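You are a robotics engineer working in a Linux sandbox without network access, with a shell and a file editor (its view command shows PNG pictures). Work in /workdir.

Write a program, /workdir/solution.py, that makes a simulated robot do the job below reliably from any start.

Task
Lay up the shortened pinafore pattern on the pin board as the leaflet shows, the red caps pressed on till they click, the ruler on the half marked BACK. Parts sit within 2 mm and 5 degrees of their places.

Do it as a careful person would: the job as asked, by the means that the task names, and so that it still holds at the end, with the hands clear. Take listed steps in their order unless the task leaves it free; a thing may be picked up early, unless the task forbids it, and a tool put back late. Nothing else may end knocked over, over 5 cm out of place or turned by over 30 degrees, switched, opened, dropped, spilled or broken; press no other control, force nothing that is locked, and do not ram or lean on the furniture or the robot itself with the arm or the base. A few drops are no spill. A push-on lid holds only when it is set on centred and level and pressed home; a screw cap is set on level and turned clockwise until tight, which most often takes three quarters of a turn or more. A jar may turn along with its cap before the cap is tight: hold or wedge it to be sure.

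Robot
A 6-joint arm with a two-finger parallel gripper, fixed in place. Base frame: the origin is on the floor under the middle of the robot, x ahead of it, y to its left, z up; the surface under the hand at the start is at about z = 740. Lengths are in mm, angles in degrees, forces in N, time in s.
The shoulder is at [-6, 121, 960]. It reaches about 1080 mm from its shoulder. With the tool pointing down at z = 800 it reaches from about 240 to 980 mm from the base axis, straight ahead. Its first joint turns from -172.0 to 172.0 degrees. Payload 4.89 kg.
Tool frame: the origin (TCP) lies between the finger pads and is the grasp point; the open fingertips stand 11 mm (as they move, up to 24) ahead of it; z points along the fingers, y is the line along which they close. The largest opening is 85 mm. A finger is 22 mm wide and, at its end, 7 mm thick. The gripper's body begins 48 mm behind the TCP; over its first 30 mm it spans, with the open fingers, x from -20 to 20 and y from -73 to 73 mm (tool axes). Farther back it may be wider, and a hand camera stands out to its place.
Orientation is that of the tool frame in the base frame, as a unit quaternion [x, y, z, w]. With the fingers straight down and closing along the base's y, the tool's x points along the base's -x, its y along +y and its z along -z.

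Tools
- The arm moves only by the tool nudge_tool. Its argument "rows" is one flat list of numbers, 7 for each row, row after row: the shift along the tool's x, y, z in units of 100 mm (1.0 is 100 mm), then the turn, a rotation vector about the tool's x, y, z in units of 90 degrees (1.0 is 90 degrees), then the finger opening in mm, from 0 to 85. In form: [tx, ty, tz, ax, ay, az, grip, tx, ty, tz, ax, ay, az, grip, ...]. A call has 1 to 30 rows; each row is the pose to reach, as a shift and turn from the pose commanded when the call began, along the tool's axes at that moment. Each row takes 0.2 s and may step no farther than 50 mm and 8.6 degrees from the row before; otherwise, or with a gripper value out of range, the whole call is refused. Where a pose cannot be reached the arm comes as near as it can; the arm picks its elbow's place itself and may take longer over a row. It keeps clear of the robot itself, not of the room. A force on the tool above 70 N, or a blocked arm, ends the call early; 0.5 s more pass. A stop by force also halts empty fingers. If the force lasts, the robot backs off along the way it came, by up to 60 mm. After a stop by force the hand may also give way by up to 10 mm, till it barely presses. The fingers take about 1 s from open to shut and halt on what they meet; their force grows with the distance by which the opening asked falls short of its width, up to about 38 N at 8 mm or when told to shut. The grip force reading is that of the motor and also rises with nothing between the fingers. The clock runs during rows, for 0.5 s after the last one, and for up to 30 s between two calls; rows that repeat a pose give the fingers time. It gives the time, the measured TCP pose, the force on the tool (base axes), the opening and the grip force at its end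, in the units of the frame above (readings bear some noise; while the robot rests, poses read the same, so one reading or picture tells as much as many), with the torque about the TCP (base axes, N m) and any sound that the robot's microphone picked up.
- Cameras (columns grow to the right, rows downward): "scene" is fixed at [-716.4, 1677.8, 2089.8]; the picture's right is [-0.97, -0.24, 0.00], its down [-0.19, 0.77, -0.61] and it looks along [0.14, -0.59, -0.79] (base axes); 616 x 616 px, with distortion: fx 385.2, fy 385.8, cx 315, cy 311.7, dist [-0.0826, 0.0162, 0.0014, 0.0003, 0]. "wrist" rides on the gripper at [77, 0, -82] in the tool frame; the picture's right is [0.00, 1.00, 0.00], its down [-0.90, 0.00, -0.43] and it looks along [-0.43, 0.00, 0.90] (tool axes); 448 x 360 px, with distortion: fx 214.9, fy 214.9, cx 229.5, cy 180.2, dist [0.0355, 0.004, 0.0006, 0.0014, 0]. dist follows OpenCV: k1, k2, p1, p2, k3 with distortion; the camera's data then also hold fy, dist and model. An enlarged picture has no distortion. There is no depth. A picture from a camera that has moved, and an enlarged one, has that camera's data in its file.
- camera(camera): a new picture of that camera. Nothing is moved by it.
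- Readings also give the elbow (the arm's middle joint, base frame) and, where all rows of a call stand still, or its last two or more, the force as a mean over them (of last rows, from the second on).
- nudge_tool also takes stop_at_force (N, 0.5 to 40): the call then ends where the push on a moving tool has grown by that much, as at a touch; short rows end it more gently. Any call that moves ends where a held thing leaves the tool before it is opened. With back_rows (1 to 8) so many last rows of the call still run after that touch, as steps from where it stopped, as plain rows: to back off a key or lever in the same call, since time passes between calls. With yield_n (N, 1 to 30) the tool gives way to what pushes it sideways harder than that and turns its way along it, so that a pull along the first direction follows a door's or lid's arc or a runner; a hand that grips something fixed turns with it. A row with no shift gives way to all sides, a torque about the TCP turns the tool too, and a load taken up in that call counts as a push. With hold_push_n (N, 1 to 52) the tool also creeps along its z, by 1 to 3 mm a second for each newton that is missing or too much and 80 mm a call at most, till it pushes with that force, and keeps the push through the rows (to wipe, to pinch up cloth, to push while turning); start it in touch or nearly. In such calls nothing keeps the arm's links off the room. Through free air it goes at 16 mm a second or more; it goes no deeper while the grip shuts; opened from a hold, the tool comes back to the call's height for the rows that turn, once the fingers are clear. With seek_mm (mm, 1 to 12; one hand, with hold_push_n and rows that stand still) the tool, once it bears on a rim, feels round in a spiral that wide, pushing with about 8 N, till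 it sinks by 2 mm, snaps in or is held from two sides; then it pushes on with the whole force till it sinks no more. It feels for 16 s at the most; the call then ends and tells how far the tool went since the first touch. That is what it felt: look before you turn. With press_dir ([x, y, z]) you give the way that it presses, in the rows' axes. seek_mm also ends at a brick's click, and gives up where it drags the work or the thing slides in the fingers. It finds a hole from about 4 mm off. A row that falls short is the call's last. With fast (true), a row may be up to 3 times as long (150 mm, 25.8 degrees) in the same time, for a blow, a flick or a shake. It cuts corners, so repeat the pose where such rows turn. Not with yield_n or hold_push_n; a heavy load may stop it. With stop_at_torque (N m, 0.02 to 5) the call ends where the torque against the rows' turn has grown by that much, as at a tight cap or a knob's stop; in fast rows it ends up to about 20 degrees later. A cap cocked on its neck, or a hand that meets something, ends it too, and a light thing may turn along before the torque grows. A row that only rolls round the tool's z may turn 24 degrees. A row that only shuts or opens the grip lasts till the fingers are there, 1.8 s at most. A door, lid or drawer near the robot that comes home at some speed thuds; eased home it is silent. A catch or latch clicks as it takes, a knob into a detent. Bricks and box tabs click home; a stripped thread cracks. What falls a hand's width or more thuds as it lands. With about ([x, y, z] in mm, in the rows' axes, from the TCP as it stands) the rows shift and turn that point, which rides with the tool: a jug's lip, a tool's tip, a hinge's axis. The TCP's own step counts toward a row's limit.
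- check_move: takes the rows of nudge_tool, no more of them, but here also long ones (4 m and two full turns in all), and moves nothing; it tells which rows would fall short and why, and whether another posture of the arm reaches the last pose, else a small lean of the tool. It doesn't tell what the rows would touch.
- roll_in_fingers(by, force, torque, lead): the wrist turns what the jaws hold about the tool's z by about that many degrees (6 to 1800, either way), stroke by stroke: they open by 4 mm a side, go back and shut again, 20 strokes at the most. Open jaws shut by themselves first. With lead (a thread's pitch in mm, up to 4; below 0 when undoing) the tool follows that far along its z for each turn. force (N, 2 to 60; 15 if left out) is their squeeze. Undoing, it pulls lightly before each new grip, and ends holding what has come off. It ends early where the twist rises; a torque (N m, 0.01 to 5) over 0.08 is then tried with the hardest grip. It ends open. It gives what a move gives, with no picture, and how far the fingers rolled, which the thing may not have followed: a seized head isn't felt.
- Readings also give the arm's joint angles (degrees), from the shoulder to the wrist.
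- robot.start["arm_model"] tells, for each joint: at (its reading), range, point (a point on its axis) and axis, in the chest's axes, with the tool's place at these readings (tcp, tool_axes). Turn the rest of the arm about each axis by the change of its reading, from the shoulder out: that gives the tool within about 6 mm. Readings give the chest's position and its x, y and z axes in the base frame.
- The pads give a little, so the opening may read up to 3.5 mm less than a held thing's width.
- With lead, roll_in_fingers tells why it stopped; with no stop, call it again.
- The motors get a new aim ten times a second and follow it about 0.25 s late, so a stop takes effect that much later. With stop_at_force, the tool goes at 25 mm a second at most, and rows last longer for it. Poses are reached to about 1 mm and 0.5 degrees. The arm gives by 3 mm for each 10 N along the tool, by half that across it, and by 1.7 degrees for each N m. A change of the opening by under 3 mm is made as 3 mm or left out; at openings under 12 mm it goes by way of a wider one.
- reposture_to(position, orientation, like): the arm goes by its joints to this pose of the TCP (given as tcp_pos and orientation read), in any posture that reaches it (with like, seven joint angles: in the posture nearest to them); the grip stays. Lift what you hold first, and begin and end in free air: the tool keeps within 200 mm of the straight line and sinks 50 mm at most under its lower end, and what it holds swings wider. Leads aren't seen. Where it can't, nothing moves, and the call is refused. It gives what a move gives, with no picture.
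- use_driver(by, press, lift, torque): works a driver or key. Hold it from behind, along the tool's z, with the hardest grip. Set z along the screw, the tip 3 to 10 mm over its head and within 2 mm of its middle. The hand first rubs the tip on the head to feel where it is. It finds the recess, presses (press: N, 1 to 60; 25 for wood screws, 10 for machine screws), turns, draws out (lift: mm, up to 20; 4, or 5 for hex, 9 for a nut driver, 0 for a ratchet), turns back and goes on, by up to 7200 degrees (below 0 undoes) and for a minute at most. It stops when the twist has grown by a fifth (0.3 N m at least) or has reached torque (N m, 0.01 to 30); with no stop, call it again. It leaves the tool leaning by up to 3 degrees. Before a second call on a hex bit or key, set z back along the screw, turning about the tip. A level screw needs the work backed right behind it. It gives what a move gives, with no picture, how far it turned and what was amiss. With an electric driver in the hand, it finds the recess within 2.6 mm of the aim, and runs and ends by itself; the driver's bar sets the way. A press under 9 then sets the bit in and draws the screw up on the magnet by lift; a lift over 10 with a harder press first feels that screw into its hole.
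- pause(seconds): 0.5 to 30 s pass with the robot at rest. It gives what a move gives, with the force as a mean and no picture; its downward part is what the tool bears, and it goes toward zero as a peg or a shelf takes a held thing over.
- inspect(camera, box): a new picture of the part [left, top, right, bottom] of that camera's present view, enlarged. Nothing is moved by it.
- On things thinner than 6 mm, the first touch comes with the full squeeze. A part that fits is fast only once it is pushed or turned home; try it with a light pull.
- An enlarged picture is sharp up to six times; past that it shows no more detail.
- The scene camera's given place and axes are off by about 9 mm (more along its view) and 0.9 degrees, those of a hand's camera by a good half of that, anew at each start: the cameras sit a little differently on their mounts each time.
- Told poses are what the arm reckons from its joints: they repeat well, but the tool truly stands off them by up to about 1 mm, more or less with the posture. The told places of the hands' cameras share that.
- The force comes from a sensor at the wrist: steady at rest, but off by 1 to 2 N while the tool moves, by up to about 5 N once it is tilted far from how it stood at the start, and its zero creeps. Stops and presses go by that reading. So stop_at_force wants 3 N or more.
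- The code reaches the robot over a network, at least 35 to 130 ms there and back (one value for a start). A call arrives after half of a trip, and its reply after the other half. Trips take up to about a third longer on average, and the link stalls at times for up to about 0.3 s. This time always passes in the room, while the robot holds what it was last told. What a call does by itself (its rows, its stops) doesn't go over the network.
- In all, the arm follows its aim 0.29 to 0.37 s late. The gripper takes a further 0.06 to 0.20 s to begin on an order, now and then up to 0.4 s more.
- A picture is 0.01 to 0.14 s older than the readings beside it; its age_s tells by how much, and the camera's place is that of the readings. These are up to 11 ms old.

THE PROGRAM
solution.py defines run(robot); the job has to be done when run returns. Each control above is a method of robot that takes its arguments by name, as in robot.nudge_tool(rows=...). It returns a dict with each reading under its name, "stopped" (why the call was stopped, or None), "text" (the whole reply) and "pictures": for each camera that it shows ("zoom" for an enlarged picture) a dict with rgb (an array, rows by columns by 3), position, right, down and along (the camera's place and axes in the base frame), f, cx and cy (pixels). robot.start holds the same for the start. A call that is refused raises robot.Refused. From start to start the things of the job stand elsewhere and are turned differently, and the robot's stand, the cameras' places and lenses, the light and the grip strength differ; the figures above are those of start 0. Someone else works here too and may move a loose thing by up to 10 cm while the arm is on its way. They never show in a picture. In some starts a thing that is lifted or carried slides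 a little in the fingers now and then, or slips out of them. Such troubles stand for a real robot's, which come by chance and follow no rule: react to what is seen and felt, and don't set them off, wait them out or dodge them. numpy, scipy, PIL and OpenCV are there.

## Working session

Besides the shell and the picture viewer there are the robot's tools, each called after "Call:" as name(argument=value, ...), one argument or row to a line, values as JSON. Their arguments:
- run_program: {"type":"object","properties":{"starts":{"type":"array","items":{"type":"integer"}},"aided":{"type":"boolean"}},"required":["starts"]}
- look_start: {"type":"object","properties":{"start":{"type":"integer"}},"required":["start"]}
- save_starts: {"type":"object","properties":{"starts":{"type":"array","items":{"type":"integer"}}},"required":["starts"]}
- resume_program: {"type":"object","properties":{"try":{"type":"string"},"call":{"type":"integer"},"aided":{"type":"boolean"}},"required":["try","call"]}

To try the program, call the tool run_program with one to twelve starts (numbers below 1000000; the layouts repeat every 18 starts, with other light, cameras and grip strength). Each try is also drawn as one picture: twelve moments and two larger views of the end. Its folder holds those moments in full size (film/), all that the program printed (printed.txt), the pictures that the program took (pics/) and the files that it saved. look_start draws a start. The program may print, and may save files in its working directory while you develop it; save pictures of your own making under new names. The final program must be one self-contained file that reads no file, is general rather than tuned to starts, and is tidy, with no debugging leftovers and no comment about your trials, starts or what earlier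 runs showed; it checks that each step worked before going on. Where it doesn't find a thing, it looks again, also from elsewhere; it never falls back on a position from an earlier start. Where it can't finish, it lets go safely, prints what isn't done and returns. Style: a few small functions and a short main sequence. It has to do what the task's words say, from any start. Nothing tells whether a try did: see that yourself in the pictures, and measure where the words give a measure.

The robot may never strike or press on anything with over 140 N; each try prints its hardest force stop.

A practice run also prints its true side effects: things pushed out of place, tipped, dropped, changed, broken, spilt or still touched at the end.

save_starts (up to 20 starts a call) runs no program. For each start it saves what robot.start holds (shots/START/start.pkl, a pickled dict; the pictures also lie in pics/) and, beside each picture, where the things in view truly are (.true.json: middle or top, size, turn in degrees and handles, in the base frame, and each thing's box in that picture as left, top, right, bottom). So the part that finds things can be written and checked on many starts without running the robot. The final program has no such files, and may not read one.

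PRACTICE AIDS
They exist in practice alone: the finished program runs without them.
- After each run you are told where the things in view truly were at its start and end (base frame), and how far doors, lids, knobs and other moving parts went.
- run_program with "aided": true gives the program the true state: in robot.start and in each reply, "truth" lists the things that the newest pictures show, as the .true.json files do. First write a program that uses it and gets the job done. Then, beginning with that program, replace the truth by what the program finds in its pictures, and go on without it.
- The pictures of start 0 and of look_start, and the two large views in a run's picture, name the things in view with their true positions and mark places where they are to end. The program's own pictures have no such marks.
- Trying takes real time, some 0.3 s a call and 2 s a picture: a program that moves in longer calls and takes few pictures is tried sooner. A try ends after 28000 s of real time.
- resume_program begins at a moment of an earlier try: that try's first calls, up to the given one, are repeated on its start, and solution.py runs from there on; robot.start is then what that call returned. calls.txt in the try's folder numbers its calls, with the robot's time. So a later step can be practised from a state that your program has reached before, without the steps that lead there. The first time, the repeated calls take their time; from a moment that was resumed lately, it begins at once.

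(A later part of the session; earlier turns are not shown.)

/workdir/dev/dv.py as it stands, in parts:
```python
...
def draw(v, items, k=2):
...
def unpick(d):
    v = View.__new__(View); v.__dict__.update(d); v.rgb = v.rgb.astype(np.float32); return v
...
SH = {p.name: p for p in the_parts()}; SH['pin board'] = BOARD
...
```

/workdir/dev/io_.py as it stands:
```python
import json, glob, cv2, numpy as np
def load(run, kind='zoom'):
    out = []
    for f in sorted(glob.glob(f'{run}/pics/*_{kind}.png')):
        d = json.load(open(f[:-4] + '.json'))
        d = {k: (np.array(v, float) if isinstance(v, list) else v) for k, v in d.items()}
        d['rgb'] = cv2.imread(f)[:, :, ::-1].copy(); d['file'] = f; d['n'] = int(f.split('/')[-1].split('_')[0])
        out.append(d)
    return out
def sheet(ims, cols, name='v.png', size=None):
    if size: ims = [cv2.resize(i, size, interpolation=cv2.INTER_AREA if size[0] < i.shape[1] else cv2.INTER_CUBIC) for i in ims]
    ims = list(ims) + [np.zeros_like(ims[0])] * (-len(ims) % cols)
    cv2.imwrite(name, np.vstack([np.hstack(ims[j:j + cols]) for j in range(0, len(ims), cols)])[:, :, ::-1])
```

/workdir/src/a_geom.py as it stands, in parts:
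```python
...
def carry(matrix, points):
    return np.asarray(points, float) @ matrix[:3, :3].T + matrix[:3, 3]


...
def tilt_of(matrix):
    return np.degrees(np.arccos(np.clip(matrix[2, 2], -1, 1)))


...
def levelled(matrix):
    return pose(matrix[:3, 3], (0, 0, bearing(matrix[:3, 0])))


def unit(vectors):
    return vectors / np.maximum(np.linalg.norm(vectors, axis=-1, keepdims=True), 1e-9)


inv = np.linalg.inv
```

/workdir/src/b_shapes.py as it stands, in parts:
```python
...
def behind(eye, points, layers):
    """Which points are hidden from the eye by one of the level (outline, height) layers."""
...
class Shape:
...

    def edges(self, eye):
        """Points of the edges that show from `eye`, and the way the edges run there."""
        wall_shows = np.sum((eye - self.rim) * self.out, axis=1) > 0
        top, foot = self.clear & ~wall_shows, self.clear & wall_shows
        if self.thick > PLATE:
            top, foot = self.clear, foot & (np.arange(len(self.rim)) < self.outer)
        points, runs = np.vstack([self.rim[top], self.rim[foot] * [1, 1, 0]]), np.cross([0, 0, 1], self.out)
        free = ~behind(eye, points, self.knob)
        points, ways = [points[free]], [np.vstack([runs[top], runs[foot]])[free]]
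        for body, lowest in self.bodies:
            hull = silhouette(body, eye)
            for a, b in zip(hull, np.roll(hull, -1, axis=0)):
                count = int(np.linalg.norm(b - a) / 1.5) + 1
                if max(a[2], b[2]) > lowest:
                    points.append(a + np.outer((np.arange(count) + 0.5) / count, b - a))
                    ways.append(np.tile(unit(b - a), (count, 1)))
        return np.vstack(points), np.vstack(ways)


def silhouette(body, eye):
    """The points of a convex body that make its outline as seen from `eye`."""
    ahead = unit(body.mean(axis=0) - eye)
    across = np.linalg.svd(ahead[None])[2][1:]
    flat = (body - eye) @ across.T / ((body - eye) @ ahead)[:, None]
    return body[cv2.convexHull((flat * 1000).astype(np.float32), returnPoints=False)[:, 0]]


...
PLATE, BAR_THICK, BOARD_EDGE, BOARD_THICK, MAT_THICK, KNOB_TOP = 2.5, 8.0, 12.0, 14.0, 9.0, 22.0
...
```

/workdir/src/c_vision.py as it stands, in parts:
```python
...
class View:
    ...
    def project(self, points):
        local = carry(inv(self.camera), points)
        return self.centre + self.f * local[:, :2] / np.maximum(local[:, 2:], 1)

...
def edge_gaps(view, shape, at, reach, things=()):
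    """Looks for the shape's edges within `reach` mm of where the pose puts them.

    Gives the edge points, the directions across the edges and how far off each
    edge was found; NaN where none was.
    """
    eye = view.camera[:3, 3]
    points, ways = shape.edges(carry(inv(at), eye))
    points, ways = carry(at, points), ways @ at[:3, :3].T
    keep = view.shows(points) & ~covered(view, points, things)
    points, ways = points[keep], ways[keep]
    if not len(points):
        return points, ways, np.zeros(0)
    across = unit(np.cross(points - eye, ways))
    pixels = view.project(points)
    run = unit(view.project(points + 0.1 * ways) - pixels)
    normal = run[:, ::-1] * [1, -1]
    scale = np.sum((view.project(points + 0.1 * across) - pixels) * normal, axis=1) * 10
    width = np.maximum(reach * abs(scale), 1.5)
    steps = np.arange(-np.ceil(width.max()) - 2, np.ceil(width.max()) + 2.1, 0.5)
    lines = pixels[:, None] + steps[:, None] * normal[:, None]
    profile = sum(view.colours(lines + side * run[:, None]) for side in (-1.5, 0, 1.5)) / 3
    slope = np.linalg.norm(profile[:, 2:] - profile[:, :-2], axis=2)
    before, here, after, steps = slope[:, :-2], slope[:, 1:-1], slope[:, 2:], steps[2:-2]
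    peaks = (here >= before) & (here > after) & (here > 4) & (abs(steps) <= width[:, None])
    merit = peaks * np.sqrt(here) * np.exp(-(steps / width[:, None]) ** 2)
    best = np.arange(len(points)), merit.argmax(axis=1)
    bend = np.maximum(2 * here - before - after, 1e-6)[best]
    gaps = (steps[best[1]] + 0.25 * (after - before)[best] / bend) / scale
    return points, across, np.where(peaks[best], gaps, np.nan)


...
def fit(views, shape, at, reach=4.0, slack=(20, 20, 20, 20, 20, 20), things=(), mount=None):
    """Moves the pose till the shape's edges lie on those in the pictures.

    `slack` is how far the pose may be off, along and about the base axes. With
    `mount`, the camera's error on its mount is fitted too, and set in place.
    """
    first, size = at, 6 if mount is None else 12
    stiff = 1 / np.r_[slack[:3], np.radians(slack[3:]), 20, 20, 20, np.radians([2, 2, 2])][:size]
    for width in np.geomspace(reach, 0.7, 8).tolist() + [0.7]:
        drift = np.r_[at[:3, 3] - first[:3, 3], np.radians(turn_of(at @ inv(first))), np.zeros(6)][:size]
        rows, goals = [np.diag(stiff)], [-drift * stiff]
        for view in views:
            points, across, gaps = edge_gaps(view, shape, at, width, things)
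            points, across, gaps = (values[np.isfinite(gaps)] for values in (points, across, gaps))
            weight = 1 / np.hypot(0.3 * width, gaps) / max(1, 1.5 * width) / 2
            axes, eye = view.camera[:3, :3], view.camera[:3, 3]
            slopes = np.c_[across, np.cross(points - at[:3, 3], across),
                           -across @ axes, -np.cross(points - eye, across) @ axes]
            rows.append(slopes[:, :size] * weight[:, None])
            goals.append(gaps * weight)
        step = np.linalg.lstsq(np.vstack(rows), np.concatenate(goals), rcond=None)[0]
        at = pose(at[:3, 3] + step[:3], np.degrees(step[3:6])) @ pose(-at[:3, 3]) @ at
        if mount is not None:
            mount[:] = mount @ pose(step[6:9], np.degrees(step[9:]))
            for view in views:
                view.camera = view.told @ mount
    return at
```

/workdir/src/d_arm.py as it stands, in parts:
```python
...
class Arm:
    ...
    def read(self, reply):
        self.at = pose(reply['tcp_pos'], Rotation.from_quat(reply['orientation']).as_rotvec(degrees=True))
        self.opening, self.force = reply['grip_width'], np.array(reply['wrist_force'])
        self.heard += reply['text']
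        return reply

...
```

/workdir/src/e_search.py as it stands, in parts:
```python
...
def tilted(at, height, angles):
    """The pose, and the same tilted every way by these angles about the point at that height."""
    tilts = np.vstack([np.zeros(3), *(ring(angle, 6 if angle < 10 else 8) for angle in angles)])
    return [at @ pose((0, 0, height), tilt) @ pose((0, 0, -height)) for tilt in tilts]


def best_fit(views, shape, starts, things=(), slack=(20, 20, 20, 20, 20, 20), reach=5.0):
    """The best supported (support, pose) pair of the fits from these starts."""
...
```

```bash
cd /workdir
awk '/== front bodice cap/{f=1} f' runs/019_start12/trace.txt | cut -c1-260 | head -70
```

```text
[422] == front bodice cap
[428]    fit#45 front bodice cap views [105, 106] share 0.97 at [374.89 646.96 739.39] tilt 0.2 vs start [ 0.13 -0.39 -4.58 -0.2   0.03  0.15]
[428]   pick front bodice cap at [374.9 647.  739.4] tilt 0 lean 0 w 16.0/28.0 tooltilt 0 j6 -27 st 610 -> [645. 430. 775.]
[432]    settle d [0.07 0.11 0.31] [ 0.19 -0.2   0.13]
[435]    feel 5: short 0.5 d [0.09 0.24 0.41] [ 0.12 -0.11  0.13] F [ 0.  -0.4  1.2]
[436]    grip 8.0 -> 15.7 F [-0.5 -0.3  1.3]
[437]    feel 15: short 0.2 d [ 0.1  0.1 -0.1] [ 0. -0. -0.] F [-0.7  0.9 -0.1]
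[441]    settle d [-0.12 -0.55 -0.27] [ 0.14  0.02 -0.01]
[443]    fit#46 front bodice cap views [108] share 1.00 at [644.51 430.36 808.77] tilt 0.9 vs start [ 0.37  0.44 -0.12  0.28 -0.81  0.69]
[444]    board#47 True share 0.86 [645.11 410.02 749.77 -89.97]
[445]    settle d [-0.47 -0.23 -0.3 ] [-0.24 -0.22  0.33]
[446]    feel 5: short 0.9 d [-0.47 -0.33 -0.7 ] [-0.24 -0.22  0.33] F [-0.8 -0.1  0.9]
[447]    feel 5: short 1.7 d [0.33 0.07 1.7 ] [-0.07 -0.42  0.33] F [0.5 2.4 4.2]
[448]    reply:  | heard: snap
[448]    feel 38: short 9.6 d [0.73 0.67 9.5 ] [ 0.09 -0.14 -0.29] F [-2.6 -0.8 24.6]
[449]    grip 28.0 -> 28.0 F [-0.4  0.   0.6]
[450] TROUBLE in go the hand did not get to its place
[458]    fit#48 front bodice cap views [110, 111] share 1.00 at [565.84 121.11 749.11] tilt 0.2 vs start [-0.09 -0.08 -1.48  0.09 -0.14 -8.12]
[458]   pick front bodice cap at [565.8 121.1 749.1] tilt 0 lean 0 w 16.0/28.0 tooltilt 0 j6 1 st 406 -> [645. 430. 774.]
[463]    settle d [-0.28  0.08  0.29] [-0.54 -0.19  0.06]
[466]    feel 5: short 1.0 d [ 0.53 -0.27  0.79] [-0.43 -0.07  0.06] F [-0.4 -0.4  0. ]
[467]    grip 8.0 -> 15.7 F [-0.4 -0.3 -0.5]
[468]    feel 15: short 0.4 d [-0.2  0.3  0.2] [0. 0. 0.] F [-0.1  0.1  0.1]
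[472]    settle d [-0.06  0.59 -0.26] [-0.13  0.11 -0.07]
[474]    fit#49 front bodice cap views [113] share 0.96 at [645.26 430.41 808.2 ] tilt 1.8 vs start [ 0.46 -0.31 -0.22 -0.04 -1.97 -0.33]
[475]    board#50 True share 0.72 [645.08 409.64 749.6  -90.  ]
[476]    settle d [-0.02  0.47 -0.49] [ 0.02 -0.4   0.23]
[477]    feel 5: short 3.6 d [0.48 0.47 3.51] [ 0.05 -0.51  0.24] F [ 0.  -0.1  0.8]
[478]    feel 5: short 19.5 d [ 0.48  0.47 19.51] [ 0.05 -0.51  0.24] F [-0.2  0.1  1.2]
[480]    feel 38: short 9.2 d [0.98 0.87 9.11] [-0.22  0.01 -0.38] F [ 2.2 -0.1  3.3]
[481]    grip 28.0 -> 28.0 F [0.7 0.7 1. ]
[489]    board#51 True share 0.98 [644.82 410.   750.14 -89.99]
[489]    fit#52 front bodice cap views [115, 116] share 0.98 at [644.4  430.39 791.91] tilt 1.4 vs start [-0.4  -0.06 17.27 -1.26  0.38  6.41]
[489]   in place front bodice cap [-0.4  -0.06 17.27 -1.26  0.38  6.41]
[495]    fit#53 front bodice cap views [117, 118] share 1.00 at [645.03 430.49 791.75] tilt 0.4 vs start [-0.47  0.87 -1.41  0.04  0.38 -6.29]
[495]   pick front bodice cap at [645.  430.5 791.7] tilt 0 lean 0 w 16.0/28.0 tooltilt 0 j6 5 st 623 -> [644. 430. 775.]
[499]    settle d [0.56 0.68 0.46] [-0.37  0.03 -0.48]
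[502]    feel 5: short 0.5 d [0.2  0.44 0.16] [-0.39  0.15 -0.35] F [-0.6  0.2  0.2]
[503]    grip 8.0 -> 15.7 F [-0.3  0.2  0.2]
[504]    feel 15: short 0.7 d [0.1 0.2 0.7] [ 0. -0.  0.] F [ 0.1 -0.8  0.8]
[508]    settle d [ 0.32 -0.37 -0.7 ] [-0.11 -0.03  0.25]
[510]    fit#54 front bodice cap views [120] share 1.00 at [644.76 430.34 808.37] tilt 1.5 vs start [ 0.28  0.72 -0.17  0.11 -1.55  0.13]
[511]    board#55 True share 0.72 [644.82 410.18 749.81 -90.04]
[512]    settle d [-0.23 -0.1  -0.33] [ 0.08 -0.08 -0.05]
[513]    feel 5: short 2.8 d [-0.13 -0.    2.77] [ 0.08 -0.08 -0.05] F [-0.2  0.2  1.5]
[514]    feel 5: short 18.8 d [-0.13 -0.1  18.77] [-0.06  0.   -0.05] F [-0.2 -0.3  1.4]
[516]    feel 38: short 9.7 d [0.57 0.5  9.67] [-0.08 -0.36  0.21] F [-3.6 -1.3 39.7]
[517]    grip 28.0 -> 28.0 F [-0.1 -0.2  0.1]
[518] TROUBLE in go the hand did not get to its place
[519] TROUBLE in lay_up the front bodice cap could not be laid up
```

```bash
cd /workdir && awk '/== front bodice cap/{f=1} f' runs/019_start6/trace.txt | cut -c1-260 | head -30; echo; awk '/== front bodice cap/{f=1} f' runs/019_start10/trace.txt | cut -c1-260 | head -40
```

```text
[392] == front bodice cap
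[398]    fit#54 front bodice cap views [95, 96] share 0.95 at [296.68 597.84 739.93] tilt 0.6 vs start [-0.13 -0.27 -5.8   0.45 -0.4   3.64]
[398]   pick front bodice cap at [296.7 597.8 739.9] tilt 1 lean 0 w 16.0/28.0 tooltilt 1 j6 6 st 528 -> [645. 281. 775.]
[403]    settle d [ 0.34 -0.33 -0.83] [0.04 0.11 0.3 ]
[406]    feel 5: short 0.4 d [ 0.3  -0.32 -0.03] [0.04 0.11 0.3 ] F [ 0.4 -0.4  0.2]
[407]    grip 8.0 -> 15.6 F [ 0.5 -0.3  0.1]
[408]    feel 15: short 0.9 d [-0.1  0.1 -0.9] [-0.15  0.05 -0.  ] F [ 0.2 -0.1 -0.5]
[412]    settle d [-0.41  0.16  0.16] [ 0.33 -0.01 -0.27]
[414]    fit#55 front bodice cap views [98] share 1.00 at [644.84 281.85 809.15] tilt 0.4 vs start [ 0.03  0.92 -0.09 -0.04 -0.05 -0.18]
[415]    board#56 True share 0.84 [645.52 260.38 750.2  -89.99]
[416]    settle d [ 0.17 -0.52 -0.01] [0.25 0.38 0.02]
[418]    fit#57 front bodice cap views [100] share 1.00 at [645.25 280.07 809.29] tilt 0.5 vs start [ 0.14  0.01 -0.06 -0.   -0.1  -0.92]
[419]    board#58 True share 0.81 [645.61 260.66 750.03 -90.05]
[421]    settle d [-0.07  0.22  0.21] [-0.11 -0.23  0.08]
[422]    feel 5: short 0.4 d [0.03 0.32 0.31] [-0.11 -0.23  0.2 ] F [ 0.  -0.4 -0.2]
[423]    feel 5: short 2.1 d [0.43 0.32 2.01] [-0.09 -0.34  0.2 ] F [-0.8  0.   4. ]
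[424]    reply:  | heard: snap
[424]    feel 38: short 9.4 d [0.53 0.42 9.41] [-0.09 -0.34  0.2 ] F [-3.6 -1.1 24.7]
[425]    grip 28.0 -> 28.1 F [ 0.2  0.  -0.3]
[426] TROUBLE in go the hand did not get to its place
[434]    fit#59 front bodice cap views [102, 103] share 1.00 at [556.47  33.61 749.23] tilt 0.4 vs start [-0.37  0.21 -2.31  0.   -0.35  7.78]
[434]   pick front bodice cap at [556.5  33.6 749.2] tilt 0 lean 0 w 16.0/28.0 tooltilt 0 j6 -1 st 382 -> [645. 281. 775.]
[438]    settle d [ 0.22 -0.28 -0.33] [ 0.04 -0.11  0.04]
[441]    feel 5: short 0.4 d [0.29 0.21 0.27] [ 0.04 -0.11  0.04] F [ 0.   0.1 -0.2]
[442]    grip 8.0 -> 15.6 F [-0.3 -0.3  0. ]
[443]    feel 15: short 0.2 d [0.  0.  0.2] [ 0. -0.  0.] F [ 0.1 -0.2 -0.9]
[446]    settle d [ 0.19  0.1  -0.14] [0.2  0.28 0.06]
[448]    fit#60 front bodice cap views [105] share 1.00 at [645.77 281.94 808.88] tilt 0.5 vs start [ 0.76  0.98 -0.06  0.01 -0.56  0.55]
[449]    board#61 True share 0.74 [645.71 260.08 750.04 -90.02]
[450]    settle d [ 0.04 -0.36 -0.01] [0.3  0.2  0.11]

[368] == front bodice cap
[374]    fit#44 front bodice cap views [85, 86] share 0.94 at [ 450.47 -107.04  739.89] tilt 0.3 vs start [-0.85  0.19 -6.65 -0.16 -0.28 13.74]
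[374]   pick front bodice cap at [ 450.5 -107.   739.9] tilt 0 lean 0 w 16.0/28.0 tooltilt 0 j6 4 st 285 -> [644. 330. 774.]
[378]    settle d [0.45 0.1  0.31] [-0.27  0.19  0.22]
[381]    feel 5: short 0.6 d [ 0.37 -0.02 -0.49] [-0.24  0.3   0.22] F [-0.2  0.2  0.3]
[382]    grip 8.0 -> 16.0 F [-0.2  0.5  0.4]
[383]    feel 15: short 0.2 d [-0.1 -0.1 -0.2] [-0. -0.  0.] F [-0.2  0.1  0.6]
[388]    settle d [ 0.19  0.24 -0.17] [-0.3   0.13 -0.24]
[390]    fit#45 front bodice cap views [88] share 1.00 at [643.95 330.66 808.41] tilt 0.7 vs start [-0.45  0.18 -0.09 -0.08 -1.    0.22]
[391]    board#46 True share 0.81 [644.66 310.4  749.58 -89.93]
[394]    settle d [ 0.27 -0.35 -0.34] [0.22 0.11 0.1 ]
[395]    feel 5: short 0.5 d [ 0.37 -0.25  0.06] [0.22 0.11 0.1 ] F [ 0.  -0.3  0.7]
[396]    feel 5: short 2.6 d [0.37 0.05 2.56] [0.22 0.11 0.1 ] F [-0.3 -0.6  4.3]
[397]    reply:  | heard: snap
[397]    feel 38: short 10.5 d [ 0.57  0.25 10.46] [-0.06 -0.39  0.1 ] F [-4.9 -3.  27.7]
[398]    grip 28.0 -> 27.6 F [0.2 0.2 0.2]
[399] TROUBLE in go the hand did not get to its place
[407]    fit#47 front bodice cap views [90, 91] share 0.97 at [463.83 -52.85 739.65] tilt 0.6 vs start [-0.34  0.63 -7.01 -0.16 -0.53 -7.06]
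[407]   pick front bodice cap at [463.8 -52.8 739.7] tilt 1 lean 0 w 16.0/28.0 tooltilt 1 j6 -21 st 281 -> [644. 330. 774.]
[410]    settle d [0.42 0.45 0.1 ] [-0.29 -0.03  0.01]
[413]    feel 5: short 0.5 d [0.29 0.08 0.4 ] [-0.29 -0.03  0.01] F [0.7 0.3 0.4]
[414]    grip 8.0 -> 15.6 F [0.8 0.2 0.5]
[415]    feel 15: short 0.7 d [0.7 0.2 0.1] [ 0. -0.  0.] F [ 0.  -0.1 -0.4]
[418]    settle d [ 0.02 -0.02 -0.07] [-0.41  0.25  0.2 ]
[420]    fit#48 front bodice cap views [93] share 0.92 at [644.96 330.71 808.59] tilt 1.8 vs start [ 0.77  0.3   0.13  0.05  1.29 -0.32]
[421]    board#49 True share 0.75 [644.86 310.23 749.49 -89.94]
[424]    settle d [ 0.18 -0.5  -0.52] [ 0.22 -0.22 -0.1 ]
[425]    feel 5: short 1.2 d [-0.22 -0.4   1.08] [ 0.22 -0.22 -0.1 ] F [0.3 0.3 0.3]
[426]    feel 5: short 17.1 d [-0.22 -0.4  17.08] [ 0.22 -0.22 -0.1 ] F [0.2 0.  0.1]
[428]    feel 38: short 10.4 d [ 1.88  0.8  10.18] [ 0.69 -0.27 -0.21] F [-0.7  0.7 36.9]
[429]    grip 28.0 -> 28.0 F [0.5 0.3 0.1]
[430] TROUBLE in go the hand did not get to its place
[438]    fit#50 front bodice cap views [95, 96] share 1.00 at [482.14 552.23 748.95] tilt 0.1 vs start [ 0.06 -0.16 -2.7   0.02  0.12  0.2 ]
[438]   pick front bodice cap at [482.1 552.2 749. ] tilt 0 lean 0 w 16.0/28.0 tooltilt 0 j6 6 st 585 -> [644. 330. 774.]
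[443]    settle d [ 0.23  0.3  -0.55] [ 0.05  0.02 -0.17]
[446]    feel 5: short 0.8 d [-0.19  0.78  0.05] [ 0.05  0.02 -0.17] F [ 0.1 -0.1  0.1]
[447]    grip 8.0 -> 15.6 F [0.1 0.5 0.2]
[448]    feel 15: short 0.9 d [-0.4  0.6 -0.5] [ 0.03 -0.11  0.  ] F [ 0.3 -0.2  0.2]
[453]    settle d [ 0.45 -0.38  0.59] [0.36 0.07 0.04]
[455]    fit#51 front bodice cap views [98] share 0.92 at [644.77 331.09 808.97] tilt 1.0 vs start [ 0.17  1.2  -0.09  0.19 -0.99 -0.29]
```

```bash
cd /workdir && awk '/== front side strip/{f=1} /== front bodice cap/{f=0} f' runs/019_start2/trace.txt | grep -v "settle\|board#" | cut -c1-200; echo; awk '/== back side strip/{f=1} /== front joining/{f=0} f' runs/019_start12/trace.txt | grep -v "settle\|board#" | cut -c1-400 | head -8
```

```text
[228] == front side strip
[234]    fit#24 front side strip views [57, 58] share 0.80 at [855.35 568.73 750.77] tilt 4.9 vs start [-0.61  0.1   1.2  -2.32 -4.28 -0.32]
[234]   pick front side strip at [855.3 568.7 750.8] tilt 5 lean 20 w 15/27 tooltilt 16 j6 162 st 801 -> [751. 157. 764.]
[240]    feel 5: short 0.8 d [ 0.74  0.31 -0.18] [ 0.19  0.23 -0.17] F [ 0.6  1.1 -0.1]
[241]    grip 7 -> 14.8 F [ 0.7  1.3 -0.1]
[242]    feel 15: short 1.0 d [ 1.   0.1 -0.2] [ 0. -0.  0.] F [ 1.4  0.1 -0.7]
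[249]    fit#25 front side strip views [60] share 0.92 at [751.93 156.6  808.3 ] tilt 4.4 vs start [ 0.37 -1.4  -0.47  1.01  3.88 -0.58]
[255]    fit#27 front side strip views [62] share 0.95 at [750.67 157.81 810.01] tilt 1.5 vs start [-0.21 -0.29  1.    0.13  1.36 -0.11]
[260]    fit#29 front side strip views [64] share 0.94 at [749.96 158.04 806.86] tilt 1.0 vs start [ 0.08  0.05 -1.28  0.98 -0.3   0.4 ]
[264]    fit#31 front side strip views [66] share 0.96 at [749.83 157.7  809.79] tilt 0.6 vs start [-0.2   0.05  1.16 -0.64  0.15 -0.19]
[265] TROUBLE in align the front side strip does not come to rest over its pins
[268]    feel 4: short 3.7 d [0.32 0.7  3.63] [-0.01 -0.19 -0.01] F [0.4 0.8 0.8]
[269]    grip 24.8 -> 25.2 F [-0.7 -0.2  1. ]
[278]    fit#33 front side strip views [68, 69] share 0.90 at [525.01 169.85 741.  ] tilt 0.3 vs start [-0.08 -0.58  2.11 -0.18 -0.24  1.21]
[278]   pick front side strip at [525.  169.9 741. ] tilt 0 lean 0 w 15/27 tooltilt 0 j6 -57 st 379 -> [750. 158. 764.]
[284]    feel 5: short 0.2 d [ 0.2  -0.04  0.01] [-0.14 -0.15 -0.21] F [-0.3  0.1  0.9]
[285]    grip 7 -> 14.8 F [-0.1 -0.2  0.3]
[286]    feel 15: short 0.5 d [ 0.1 -0.3  0.4] [-0. -0.  0.] F [-0.4 -0.1  0.3]
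[293]    fit#34 front side strip views [71] share 0.95 at [750.27 158.35 808.39] tilt 0.4 vs start [ 0.23 -0.39 -0.1  -0.14 -0.37 -0.03]
[296]    feel 5: short 0.5 d [-0.51 -0.13  0.06] [ 0.01 -0.21 -0.04] F [0.4 0.  0. ]
[297]    feel 5: short 1.9 d [-0.61 -0.13  1.76] [ 0.01 -0.21 -0.04] F [ 0.  -0.7  0.9]
[298]    grip 27 -> 27.2 F [ 0.2 -0.4  0.6]
[306]    fit#37 front side strip views [73, 74] share 0.78 at [749.4  157.85 765.45] tilt 0.0 vs start [ 0.44  0.84  1.54 -0.14 -0.07 -0.06]
[306]   in place front side strip [ 0.44  0.84  1.54 -0.14 -0.07 -0.06]
[306] == back side strip
[312]    fit#38 back side strip views [75, 76] share 0.81 at [855.83 -47.37 750.36] tilt 0.6 vs start [-0.59  0.12  0.78 -0.57 -0.08  0.3 ]
[312]   pick back side strip at [855.8 -47.4 750.4] tilt 1 lean 0 w 15/27 tooltilt 1 j6 77 st 692 -> [773. 362. 764.]
[320]    feel 5: short 0.4 d [ 0.08 -0.26  0.35] [-0.22  0.01 -0.12] F [0.4 1.3 0.8]
[321]    grip 7 -> 14.8 F [0.2 0.5 0.7]
[322]    feel 15: short 0.7 d [-0.3  0.1  0.6] [-0. -0.  0.] F [-0.2  0.6 -0.9]
[329]    fit#39 back side strip views [78] share 0.98 at [772.88 363.   809.18] tilt 2.0 vs start [ 0.66  0.88 -0.18  1.03 -1.33 -0.06]
[334]    fit#41 back side strip views [80] share 0.97 at [772.53 362.37 808.56] tilt 0.5 vs start [ 0.25 -0.37 -0.1   0.08 -0.44 -0.21]
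[337]    feel 5: short 0.8 d [ 0.36  0.58 -0.31] [-0.07 -0.11  0.02] F [-0.3  0.4  1. ]
[338]    feel 5: short 2.1 d [0.16 0.28 2.09] [ 0.11 -0.25 -0.07] F [-0.9 -0.4  4.4]
[339]    grip 27 -> 27.2 F [1.3 0.  0.4]
[347]    fit#44 back side strip views [82, 83] share 0.73 at [772.25 362.07 766.11] tilt 3.5 vs start [ 0.25  0.45  2.13 -0.56  3.42  0.12]
[347]   in place back side strip [ 0.25  0.45  2.13 -0.56  3.42  0.12]
[353]    fit#45 back side strip views [84, 85] share 0.80 at [772.94 362.7  764.46] tilt 0.6 vs start [0.41 0.27 0.48 0.13 0.54 1.07]
[353]   pick back side strip at [772.9 362.7 764.5] tilt 1 lean 0 w 15/27 tooltilt 1 j6 -88 st 695 -> [773. 362. 764.]
[359]    feel 5: short 0.7 d [0.55 0.33 0.15] [0.16 0.08 0.12] F [ 0.6  0.8 -0.1]
[360]    grip 7 -> 14.8 F [-3.3  0.2  0.8]
[361]    feel 15: short 0.4 d [ 0.2 -0.3  0. ] [ 0.02 -0.16  0.  ] F [0.9 0.1 0.3]
[366]    fit#46 back side strip views [87] share 0.98 at [772.81 361.8  808.37] tilt 1.8 vs start [ 0.03  0.08 -0.39  0.17 -1.77 -0.01]
[371]    feel 5: short 0.8 d [-0.51 -0.24  0.55] [-0.37 -0.46 -0.11] F [0.1 0.  0.2]
[372]    feel 5: short 2.1 d [-0.11  0.16  2.05] [-0.37 -0.46 -0.11] F [0.4 0.  1.1]
[373]    grip 27 -> 27.2 F [0.5 0.4 0.3]
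[381]    fit#49 back side strip views [89, 90] share 0.87 at [772.94 362.69 764.26] tilt 0.3 vs start [ 0.7   0.01  0.66  0.06  0.13 -0.18]
[381]   in place back side strip [ 0.7   0.01  0.66  0.06  0.13 -0.18]
[381] == front joining bar
[387]    fit#50 front joining bar views [91, 92] share 1.00 at [547.21 576.09 741.24] tilt 0.6 vs start [ 0.01 -0.5   1.37  0.58  0.2  -0.  ]
[387]   pick front joining bar at [547.2 576.1 741.2] tilt 1 lean 0 w 56/68 tooltilt 1 j6 65 st 646 -> [768. 239. 766.]
[395]    feel 5: short 0.6 d [-0.33  0.38 -0.33] [ 0.52  0.07 -0.29] F [0.7 0.4 0.4]
[396]    grip 48 -> 56.0 F [ 0.7 -0.2 -0.1]
[397]    feel 15: short 0.6 d [-0.4 -0.2 -0.4] [-0.  0.  0.] F [-0.1  0.5 -0.3]
[404]    fit#51 front joining bar views [94] share 0.98 at [767.67 239.67 808.46] tilt 1.9 vs start [ 1.43  0.41 -0.58  1.15  1.56 -0.01]
[409]    feel 5: short 0.8 d [-0.28 -0.46  0.52] [-0.13  0.06  0.16] F [ 0.2 -0.4  0.8]
[410]    feel 5: short 1.7 d [0.02 0.24 1.72] [ 0.04  0.06 -0.24] F [0.3 1.5 0.6]
[411]    grip 68 -> 68.0 F [-0.1 -0.1 -0.3]
[419]    fit#54 front joining bar views [96, 97] share 0.93 at [767.7  238.73 766.69] tilt 1.0 vs start [-0.27 -0.14 -0.28  0.06  0.96 -0.44]
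[419]   in place front joining bar [-0.27 -0.14 -0.28  0.06  0.96 -0.44]
[419] == back joining bar
[425]    fit#55 back joining bar views [98, 99] share 0.97 at [ 700.44 -212.28  740.8 ] tilt 1.1 vs start [-0.19 -0.07 -1.69  0.56  0.95 -1.34]
[425]   pick back joining bar at [ 700.4 -212.3  740.8] tilt 1 lean 0 w 56/68 tooltilt 1 j6 7 st 560 -> [772. 279. 767.]
[431]    feel 5: short 0.1 d [0.03 0.08 0.12] [-0.04  0.18 -0.02] F [-0.5  0.   1.1]
[432]    grip 48 -> 56.0 F [-0.5 -0.2  1.3]
[433]    feel 15: short 0.2 d [-0.2  0.1 -0.1] [-0.  0.  0.] F [-0.1  1.  -0.2]
[440]    fit#56 back joining bar views [101] share 0.99 at [771.62 279.24 808.77] tilt 2.7 vs start [ 0.64  0.1  -0.81  1.15  1.73  0.33]
[444]    feel 5: short 0.5 d [ 0.5  -0.11 -0.15] [ 0.05 -0.15  0.3 ] F [ 0.4 -0.2  0.1]
[445]    feel 5: short 1.7 d [0.4  0.29 1.65] [ 0.05 -0.15  0.3 ] F [0.1 0.4 3.3]
[446]    grip 68 -> 68.0 F [0.4 1.3 1.1]
[454]    fit#59 back joining bar views [103, 104] share 0.91 at [772.1  278.01 767.34] tilt 1.6 vs start [-0.54 -0.3   0.24 -0.01  1.51  0.17]
[454]   in place back joining bar [-0.54 -0.3   0.24 -0.01  1.51  0.17]

[244] == back side strip
[250]    fit#25 back side strip views [60, 61] share 0.78 at [704.46 102.   750.46] tilt 0.7 vs start [-0.7  -0.26  0.98 -0.67  0.15  0.25]
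[250]   pick back side strip at [704.5 102.  750.5] tilt 1 lean 0 w 15/27 tooltilt 1 j6 87 st 545 -> [635. 307. 764.]
[257] TROUBLE in pick the back side strip is no longer where it was
[310] survey [('back side strip', [672.0, 169.0]), ('bar', [394.0, 807.0]), ('bar', [532.0, -61.0]), ('seam ruler', [704.0, 41.0]), ('cap', [373.0, 649.0]), ('cap', [568.0, 123.0]), ('cap', [568.0, 158.0]), ('cap', [658.0, 823.0])]
[316]    fit#26 back side strip views [80, 81] share 0.81 at [671.04 168.2  749.66] tilt 0.2 vs start [-1.08  0.29  0.18  0.2   0.04 -0.67]
[316]   pick back side strip at [671.  168.2 749.7] tilt 0 lean 0 w 15/27 tooltilt 0 j6 89 st 522 -> [635. 307. 764.]
[324]    feel 5: short 0.5 d [ 0.07 -0.21  0.45] [ 0.11 -0.03 -0.02] F [0.5 0.1 0.9]
```

```bash
cd /workdir && for s in 6 2 10 12; do echo start $s; head -1 runs/019_start$s/trace.txt; awk '/== front bodice cap/{exit} /==/{printf "\n%s %s %s %s: ", $1,$3,$4,$5} /feel 5/{printf "%s ", $5} /in place/{sub(/.*in place [a-z ]*/,""); printf "%s", $0}' runs/019_start$s/trace.txt; echo; done
```

```text
start 6
[30] board [645.85 260.41 749.5    0.1    0.14 -90.12] mount [-1.32  3.44 -1.98  0.28 -0.03 -0.05]

[75] front bodice : 0.7 0.7 1.2 [ 0.35 -0.09  0.22  0.33 -0.3  -0.2 ]
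[117] back bodice : 0.9 0.6 1.3 [ 0.8   0.27  0.86  0.25 -0.03 -0.08]
[149] front skirt : 0.8 0.8 1.7 [-0.1   0.3  -0.26  0.09 -0.24 -0.27]
[188] back skirt : 0.8 0.5 1.5 [ 0.26  0.39 -0.25 -0.02 -0.14  0.06]
[229] front side strip: 1.0 1.3 1.6 [-0.2   0.54 -0.    0.11 -0.15 -0.25]
[268] back side strip: 0.8 0.7 1.8 [ 0.07  0.48  1.01 -0.29  1.65  0.29]
[309] front joining bar: 0.5 0.4 0.6 [ 0.52  0.53 -0.2   0.03 -1.2  -0.44]
[350] back joining bar: 0.7 1.0 0.8 [ 0.33  0.36 -0.21 -0.19 -0.99 -0.26]
start 2
[30] board [751.   260.64 749.58   0.09   0.12  83.74] mount [ 2.57  2.06 -0.01 -0.28 -0.28 -0.35]

[75] front bodice : 0.6 0.7 1.3 [-0.53 -0.19  0.11  0.27  0.21  0.01]
[115] back bodice : 1.1 0.9 1.6 [ 0.53 -0.34  0.28  0.03  0.32 -0.17]
[153] front skirt : 0.9 1.0 1.6 [-0.19  0.08 -0.31  0.11  0.01  0.27]
[188] back skirt : 0.8 1.1 1.7 [ 0.33  0.12 -0.02  0.04  0.19 -0.15]
[228] front side strip: 0.8 0.2 0.5 1.9 [ 0.44  0.84  1.54 -0.14 -0.07 -0.06]
[306] back side strip: 0.4 0.8 2.1 [ 0.25  0.45  2.13 -0.56  3.42  0.12]0.7 0.8 2.1 [ 0.7   0.01  0.66  0.06  0.13 -0.18]
[381] front joining bar: 0.6 0.8 1.7 [-0.27 -0.14 -0.28  0.06  0.96 -0.44]
[419] back joining bar: 0.1 0.5 1.7 [-0.54 -0.3   0.24 -0.01  1.51  0.17]
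start 10
[30] board [644.46 310.06 749.09  -0.16   0.08 -89.96] mount [ 1.25  2.02 -8.38  0.13  0.3  -0.52]

[75] front bodice : 0.6 0.3 1.4 [ 0.35 -0.04  0.12  0.29 -0.39 -0.56]
[109] back bodice : 0.5 0.9 1.5 [-0.31  0.39  0.46  0.29 -0.21  0.16]
[145] front skirt : 0.8 0.4 1.3 [ 0.27  0.06 -0.23  0.   -0.2   0.18]
[183] back skirt : 1.1 0.2 1.4 [-0.07  0.53 -0.13 -0.02 -0.09  0.16]
[218] front side strip: 0.3 0.4 1.8 [-0.55 -0.23  0.1   0.11 -0.09 -0.56]
[252] back side strip: 1.1 0.3 1.7 [ 0.5  -0.31  0.81 -0.39 -0.32 -0.37]
[288] front joining bar: 0.6 0.6 1.4 [ 0.34  0.37 -0.67  0.06 -1.42 -0.61]
[327] back joining bar: 0.8 0.8 1.0 [ 0.36  0.52 -0.26 -0.11 -0.41 -0.23]
start 12
[30] board [644.95 409.77 749.48  -0.05   0.05 -89.99] mount [-3.35 -3.24  1.37  0.47 -0.45  0.08]

[75] front bodice : 0.4 0.5 1.4 [-0.15  0.53  0.01  0.21 -0.52 -0.16]
[107] back bodice : 0.6 0.4 2.3 [ 0.62  0.44  0.27  0.26 -0.29 -0.55]
[142] front skirt : 0.6 0.4 1.8 [-0.35  0.11 -0.2  -0.18 -0.21 -0.55]
[178] back skirt : 1.6 0.5 1.6 [ 0.13  0.57 -0.32 -0.06 -0.29 -0.  ]
[212] front side strip: 0.9 0.5 1.7 [-0.45  0.39 -0.67  0.27 -0.22 -0.43]
[244] back side strip: 0.5 0.5 1.2 [ 0.01 -0.73  1.21 -0.93  0.79  0.27]
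[345] front joining bar: 0.6 0.5 0.9 [ 0.51  0.55 -0.44 -0.27 -0.82 -0.28]
[381] back joining bar: 0.9 0.4 1.2 [ 0.49  0.16 -0.23 -0.39 -0.98 -0.5 ]
```

```bash
cd /workdir && cat > /tmp/a.py <<'E'
exec(open('/workdir/dev/dv.py').read())
d = pickle.load(open('/workdir/runs/019_start2/trace.pkl','rb'))
ims=[]
for i in (24,44):
    n, vs, at, th = d['fits'][i]
    for k in vs: ims.append(draw(unpick(d['views'][k]), [(SH[n], at, [(SH[a], b) for a, b in th])], 2))
sheet(ims,2,'v.png',(896,716))
E
python3 /tmp/a.py
```

```text
(no output)
```

View /workdir/v.png

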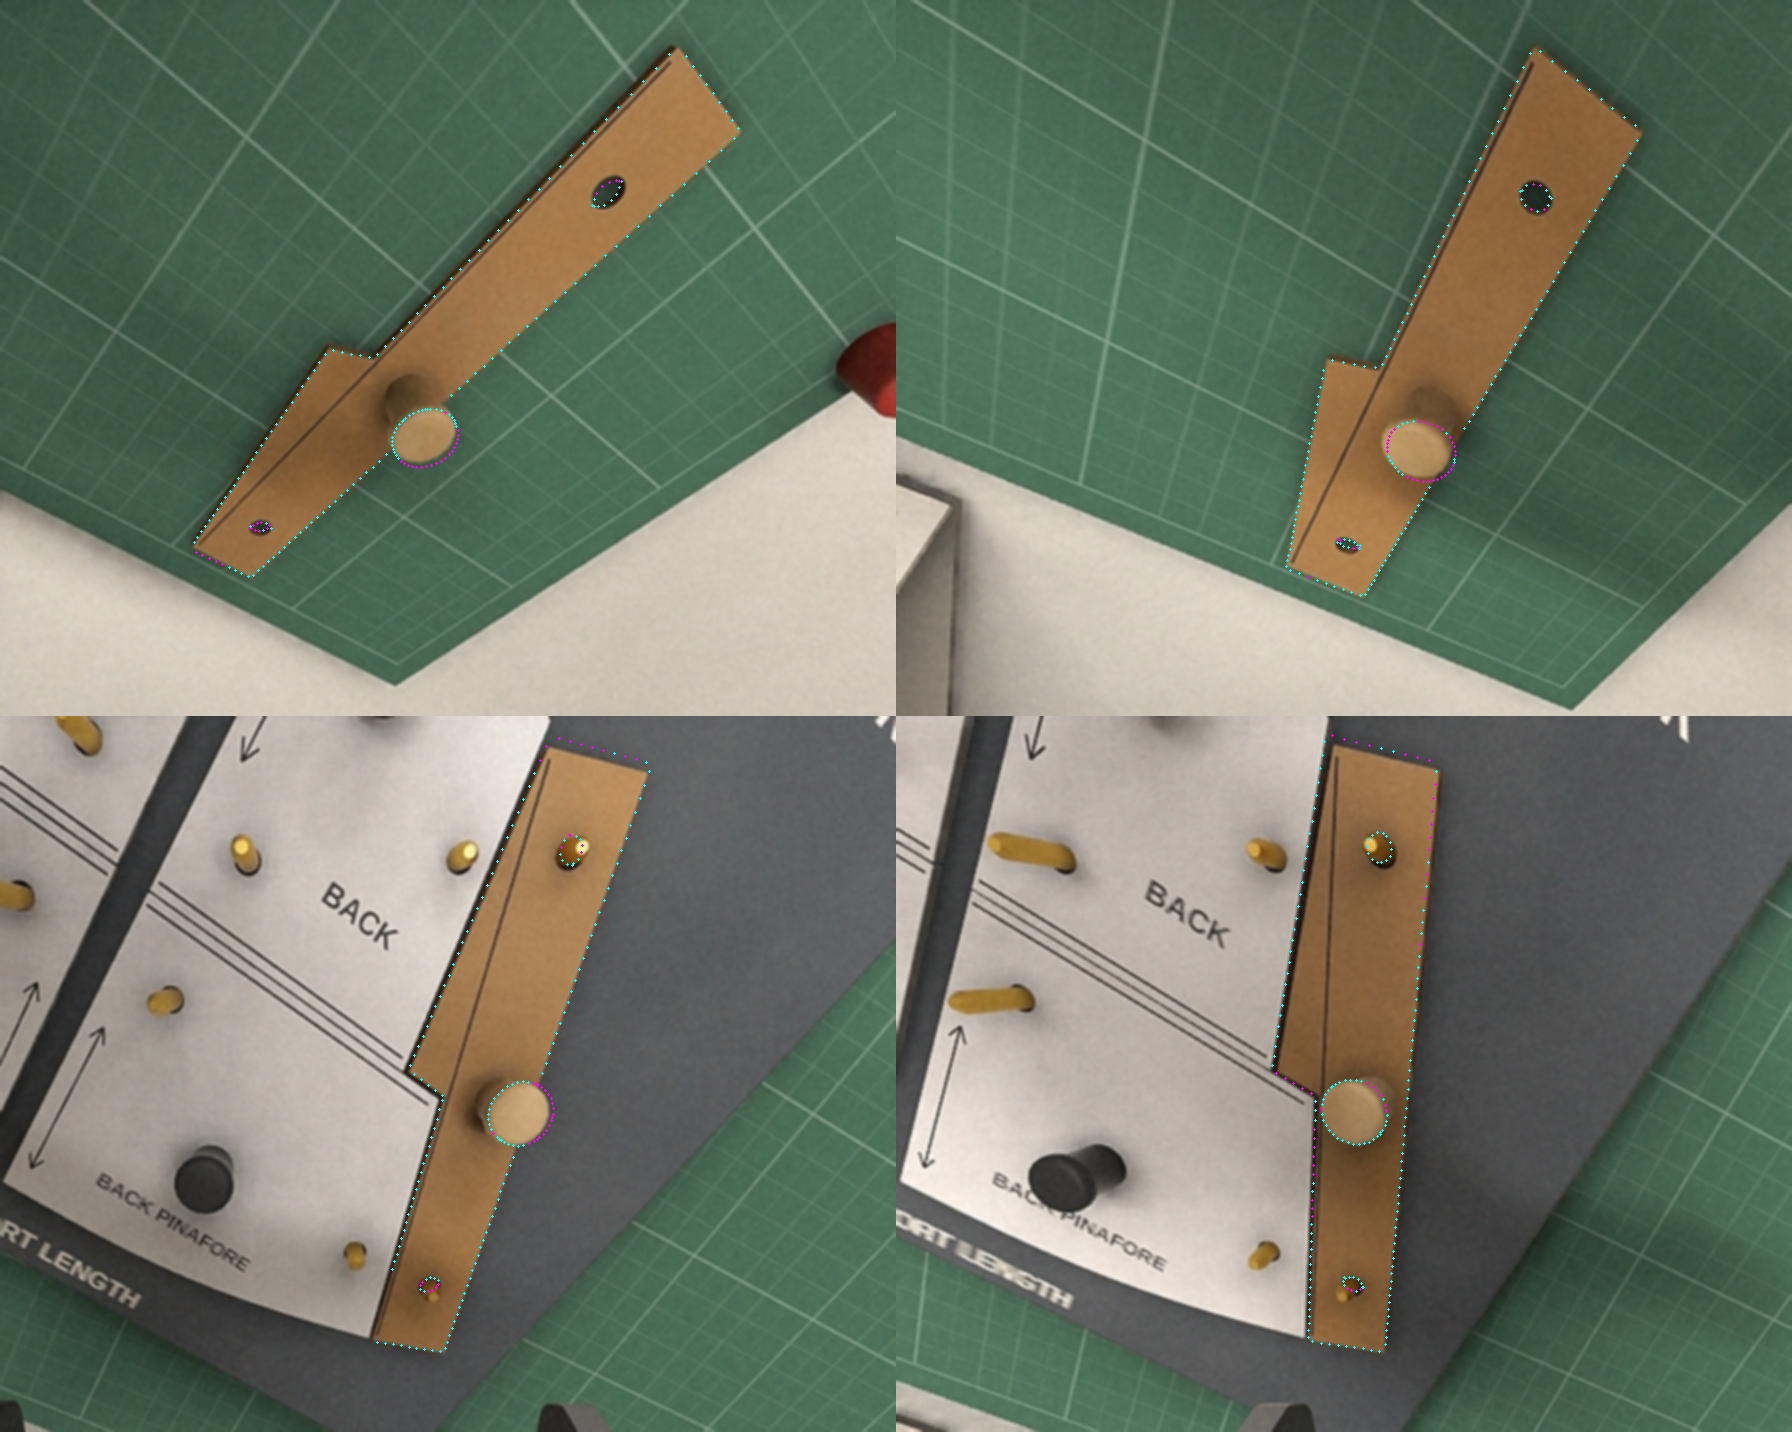

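```bash
cd /workdir && grep -h "feel 15\|grip " runs/019_start6/trace.txt | tail -8 | cut -c1-150; python3 - <<'E'
p='src/b_shapes.py'; s=open(p).read()
old=s[s.index("    def edges(self, eye):"):s.index("def silhouette(")]
new='''    def edges(self, eye):
        """Points of the edges that show from `eye`, the way the edges run there, and their leeway in height.

        Of a thin wall, either the top or the foot shows best, depending on the light.
        """
        wall = np.sum((eye - self.rim) * self.out, axis=1) > 0
        leeway = wall * (self.thick == PLATE) * PLATE / 2
        runs = np.cross([0, 0, 1], self.out)
        top = self.clear & ~behind(eye, self.rim, self.knob)
        foot = self.clear & wall & (np.arange(len(self.rim)) < self.outer) & (self.thick > PLATE)
        points = [(self.rim - np.outer(leeway, [0, 0, 1]))[top], self.rim[foot] * [1, 1, 0]]
        ways = [runs[top], runs[foot]]
        for body, lowest in self.bodies:
            hull = silhouette(body, eye)
            for a, b in zip(hull, np.roll(hull, -1, axis=0)):
                count = int(np.linalg.norm(b - a) / 1.5) + 1
                if max(a[2], b[2]) > lowest:
                    points.append(a + np.outer((np.arange(count) + 0.5) / count, b - a))
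                    ways.append(np.tile(unit(b - a), (count, 1)))
        points = np.vstack(points)
        return points, np.vstack(ways), np.pad(leeway[top], (0, len(points) - top.sum()))


'''
s=s.replace(old,new); open(p,'w').write(s)
p='src/c_vision.py'; s=open(p).read()
s=s.replace("points, ways = shape.edges(carry(inv(at), eye))","points, ways, leeway = shape.edges(carry(inv(at), eye))")
s=s.replace("    pixels = view.project(points)\n    run =","    leeway = leeway[keep] * abs(across @ at[:3, 2])\n    pixels = view.project(points)\n    run =")
s=s.replace("width = np.maximum(reach * abs(scale), 1.5)","width = np.maximum((reach + leeway) * abs(scale), 1.5)")
s=s.replace("np.where(peaks[best], gaps, np.nan)","np.where(peaks[best], gaps - np.clip(gaps, -leeway, leeway), np.nan)")
s=s.replace("weight = 1 / np.hypot(0.3 * width, gaps) / max(1, 1.5 * width) / 2","weight = np.where(gaps == 0, 0.1, 0.5) / np.hypot(0.3 * width, gaps) / max(1, 1.5 * width)")
open(p,'w').write(s)
E
cat > /tmp/b.py <<'E'
exec(open('/workdir/dev/dv.py').read())
import time
for run in sys.argv[1:]:
    d = pickle.load(open(f'/workdir/runs/{run}/trace.pkl','rb'))
    V=[unpick(v) for v in d['views']]
    for i,(n,k,at,th) in enumerate(d['fits']):
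        if n=='pin board' or not SH[n].knob: continue
        sh=SH[n]; vs=[V[j] for j in k]; t=time.time(); th=[(SH[a],b) for a,b in th]
        if len(k)==1:
            s,a=best_fit(vs,sh,tilted(at,19,(3,6)),reach=2.5); h=inv(vs[0].tool)@a
            print(i,n,'hand %.2f'%s,'knob',carry(h,(0,0,18)),'axis',np.degrees(h[:2,2]),'hole change',(carry(a,sh.holes)-carry(at,sh.holes))[:,:2].ravel(),'%.1fs'%(time.time()-t))
        elif 'strip' in n:
            s,a=best_fit(vs,sh,[levelled(at)],th,reach=2.5)
            print(i,n,'   two %.2f'%s,'z %.1f tilt %.1f'%(a[2,3],tilt_of(a)),'was z %.1f tilt %.1f'%(at[2,3],tilt_of(at)))
E
python3 /tmp/b.py 019_start2 019_start12
```

```text
[408]    feel 15: short 0.9 d [-0.1  0.1 -0.9] [-0.15  0.05 -0.  ] F [ 0.2 -0.1 -0.5]
[425]    grip 28.0 -> 28.1 F [ 0.2  0.  -0.3]
[442]    grip 8.0 -> 15.6 F [-0.3 -0.3  0. ]
[443]    feel 15: short 0.2 d [0.  0.  0.2] [ 0. -0.  0.] F [ 0.1 -0.2 -0.9]
[459]    grip 28.0 -> 27.6 F [ 0.3 -0.5 -0.4]
[475]    grip 8.0 -> 15.6 F [0.  0.2 0.2]
[476]    feel 15: short 0.1 d [ 0.  -0.1  0.1] [ 0. -0. -0.] F [ 0.4 -0.2 -0.8]
[488]    feel 15: short 30.0 d [ -2.2   -0.4  -29.96] [-1.41  1.1  -0.22] F [  0.   -0.7 -10.3]
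1 front bodice hand 0.98 knob [-1.08  0.33 14.24] axis [ 9.39 -0.08] hole change [-0.   -0.09 -0.06 -0.05] 0.1s
3 front bodice hand 0.99 knob [-1.15  0.34 14.36] axis [ 9.5  -0.17] hole change [-0.01 -0.06 -0.04 -0.04] 0.1s
8 back bodice hand 0.99 knob [-0.49  0.01 13.49] axis [ 0.31 -0.36] hole change [ 0.01  0.01 -0.01  0.  ] 0.1s
13 front skirt hand 0.99 knob [-0.75  0.7  11.75] axis [-0.28  0.56] hole change [-0.    0.06 -0.01  0.05] 0.1s
18 back skirt hand 0.99 knob [-0.15  0.55 12.32] axis [0.31 0.14] hole change [-0.    0.12 -0.04  0.14] 0.1s
20 back skirt hand 0.98 knob [ 0.32  0.69 12.51] axis [0.23 0.25] hole change [-0.07  0.16 -0.03  0.14] 0.1s
24 front side strip    two 0.92 z 750.1 tilt 0.3 was z 750.8 tilt 4.9
25 front side strip hand 1.00 knob [-3.48  0.39 14.4 ] axis [16.31  3.3 ] hole change [-0.01 -0.48  0.26  0.01] 0.1s
27 front side strip hand 0.97 knob [-3.77  0.42 14.3 ] axis [16.35  3.29] hole change [-0.04 -0.25  0.33  0.42] 0.1s
29 front side strip hand 0.98 knob [-3.45  0.14 14.44] axis [16.32  3.27] hole change [-0.08 -0.4  -0.02 -0.3 ] 0.1s
31 front side strip hand 0.97 knob [-3.39  0.32 14.08] axis [16.43  3.38] hole change [-0.08 -0.23  0.17  0.22] 0.1s
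33 front side strip    two 0.89 z 740.9 tilt 0.9 was z 741.0 tilt 0.3
34 front side strip hand 0.96 knob [-0.36 -0.09 12.45] axis [ 0.18 -0.22] hole change [0.09 0.08 0.06 0.04] 0.1s
37 front side strip    two 0.83 z 765.4 tilt 0.1 was z 765.4 tilt 0.0
38 back side strip    two 0.93 z 750.1 tilt 0.4 was z 750.4 tilt 0.6
39 back side strip hand 0.92 knob [-0.41  0.23 12.88] axis [ 0.68 -0.62] hole change [ 0.1  -0.07 -0.04  0.42] 1.0s
41 back side strip hand 0.94 knob [-0.52 -0.31 12.98] axis [ 0.61 -0.69] hole change [ 0.22 -0.16  0.02  0.54] 0.1s
44 back side strip    two 0.90 z 764.7 tilt 0.4 was z 766.1 tilt 3.5
45 back side strip    two 0.91 z 764.1 tilt 0.2 was z 764.5 tilt 0.6
46 back side strip hand 0.96 knob [ 0.46 -0.01 13.04] axis [1.23 0.32] hole change [ 0.11 -0.06  0.02  0.25] 0.1s
49 back side strip    two 0.91 z 764.0 tilt 0.1 was z 764.3 tilt 0.3
1 front bodice hand 0.99 knob [ 0.53 -0.17 11.9 ] axis [-0.32 -0.45] hole change [-0.1  -0.   -0.08 -0.01] 0.1s
6 back bodice hand 0.97 knob [ 0.62  0.2  12.09] axis [ 0.4  -0.36] hole change [-0.18 -0.02 -0.23 -0.04] 0.1s
11 front skirt hand 0.99 knob [ 0.04  0.43 12.13] axis [-0.48 -0.25] hole change [-0.12  0.   -0.12  0.  ] 0.1s
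16 back skirt hand 0.94 knob [ 0.01  0.97 12.66] axis [ 0.34 -0.15] hole change [ 0.04 -0.21  0.05 -0.21] 0.1s
20 front side strip    two 0.95 z 749.5 tilt 0.1 was z 749.4 tilt 0.1
21 front side strip hand 0.95 knob [ 0.18  0.76 15.89] axis [-20.09  -0.14] hole change [-0.33 -0.13  0.06  0.83] 0.2s
24 front side strip    two 0.89 z 763.6 tilt 0.3 was z 763.5 tilt 0.3
25 back side strip    two 0.91 z 750.3 tilt 0.6 was z 750.5 tilt 0.7
26 back side strip    two 0.92 z 750.0 tilt 0.4 was z 749.7 tilt 0.2
27 back side strip hand 0.99 knob [ 0.47 -0.19 12.64] axis [1.79 0.26] hole change [-0.19  0.16 -0.08 -0.13] 0.1s
30 back side strip    two 0.82 z 764.5 tilt 1.7 was z 764.6 tilt 1.3
```

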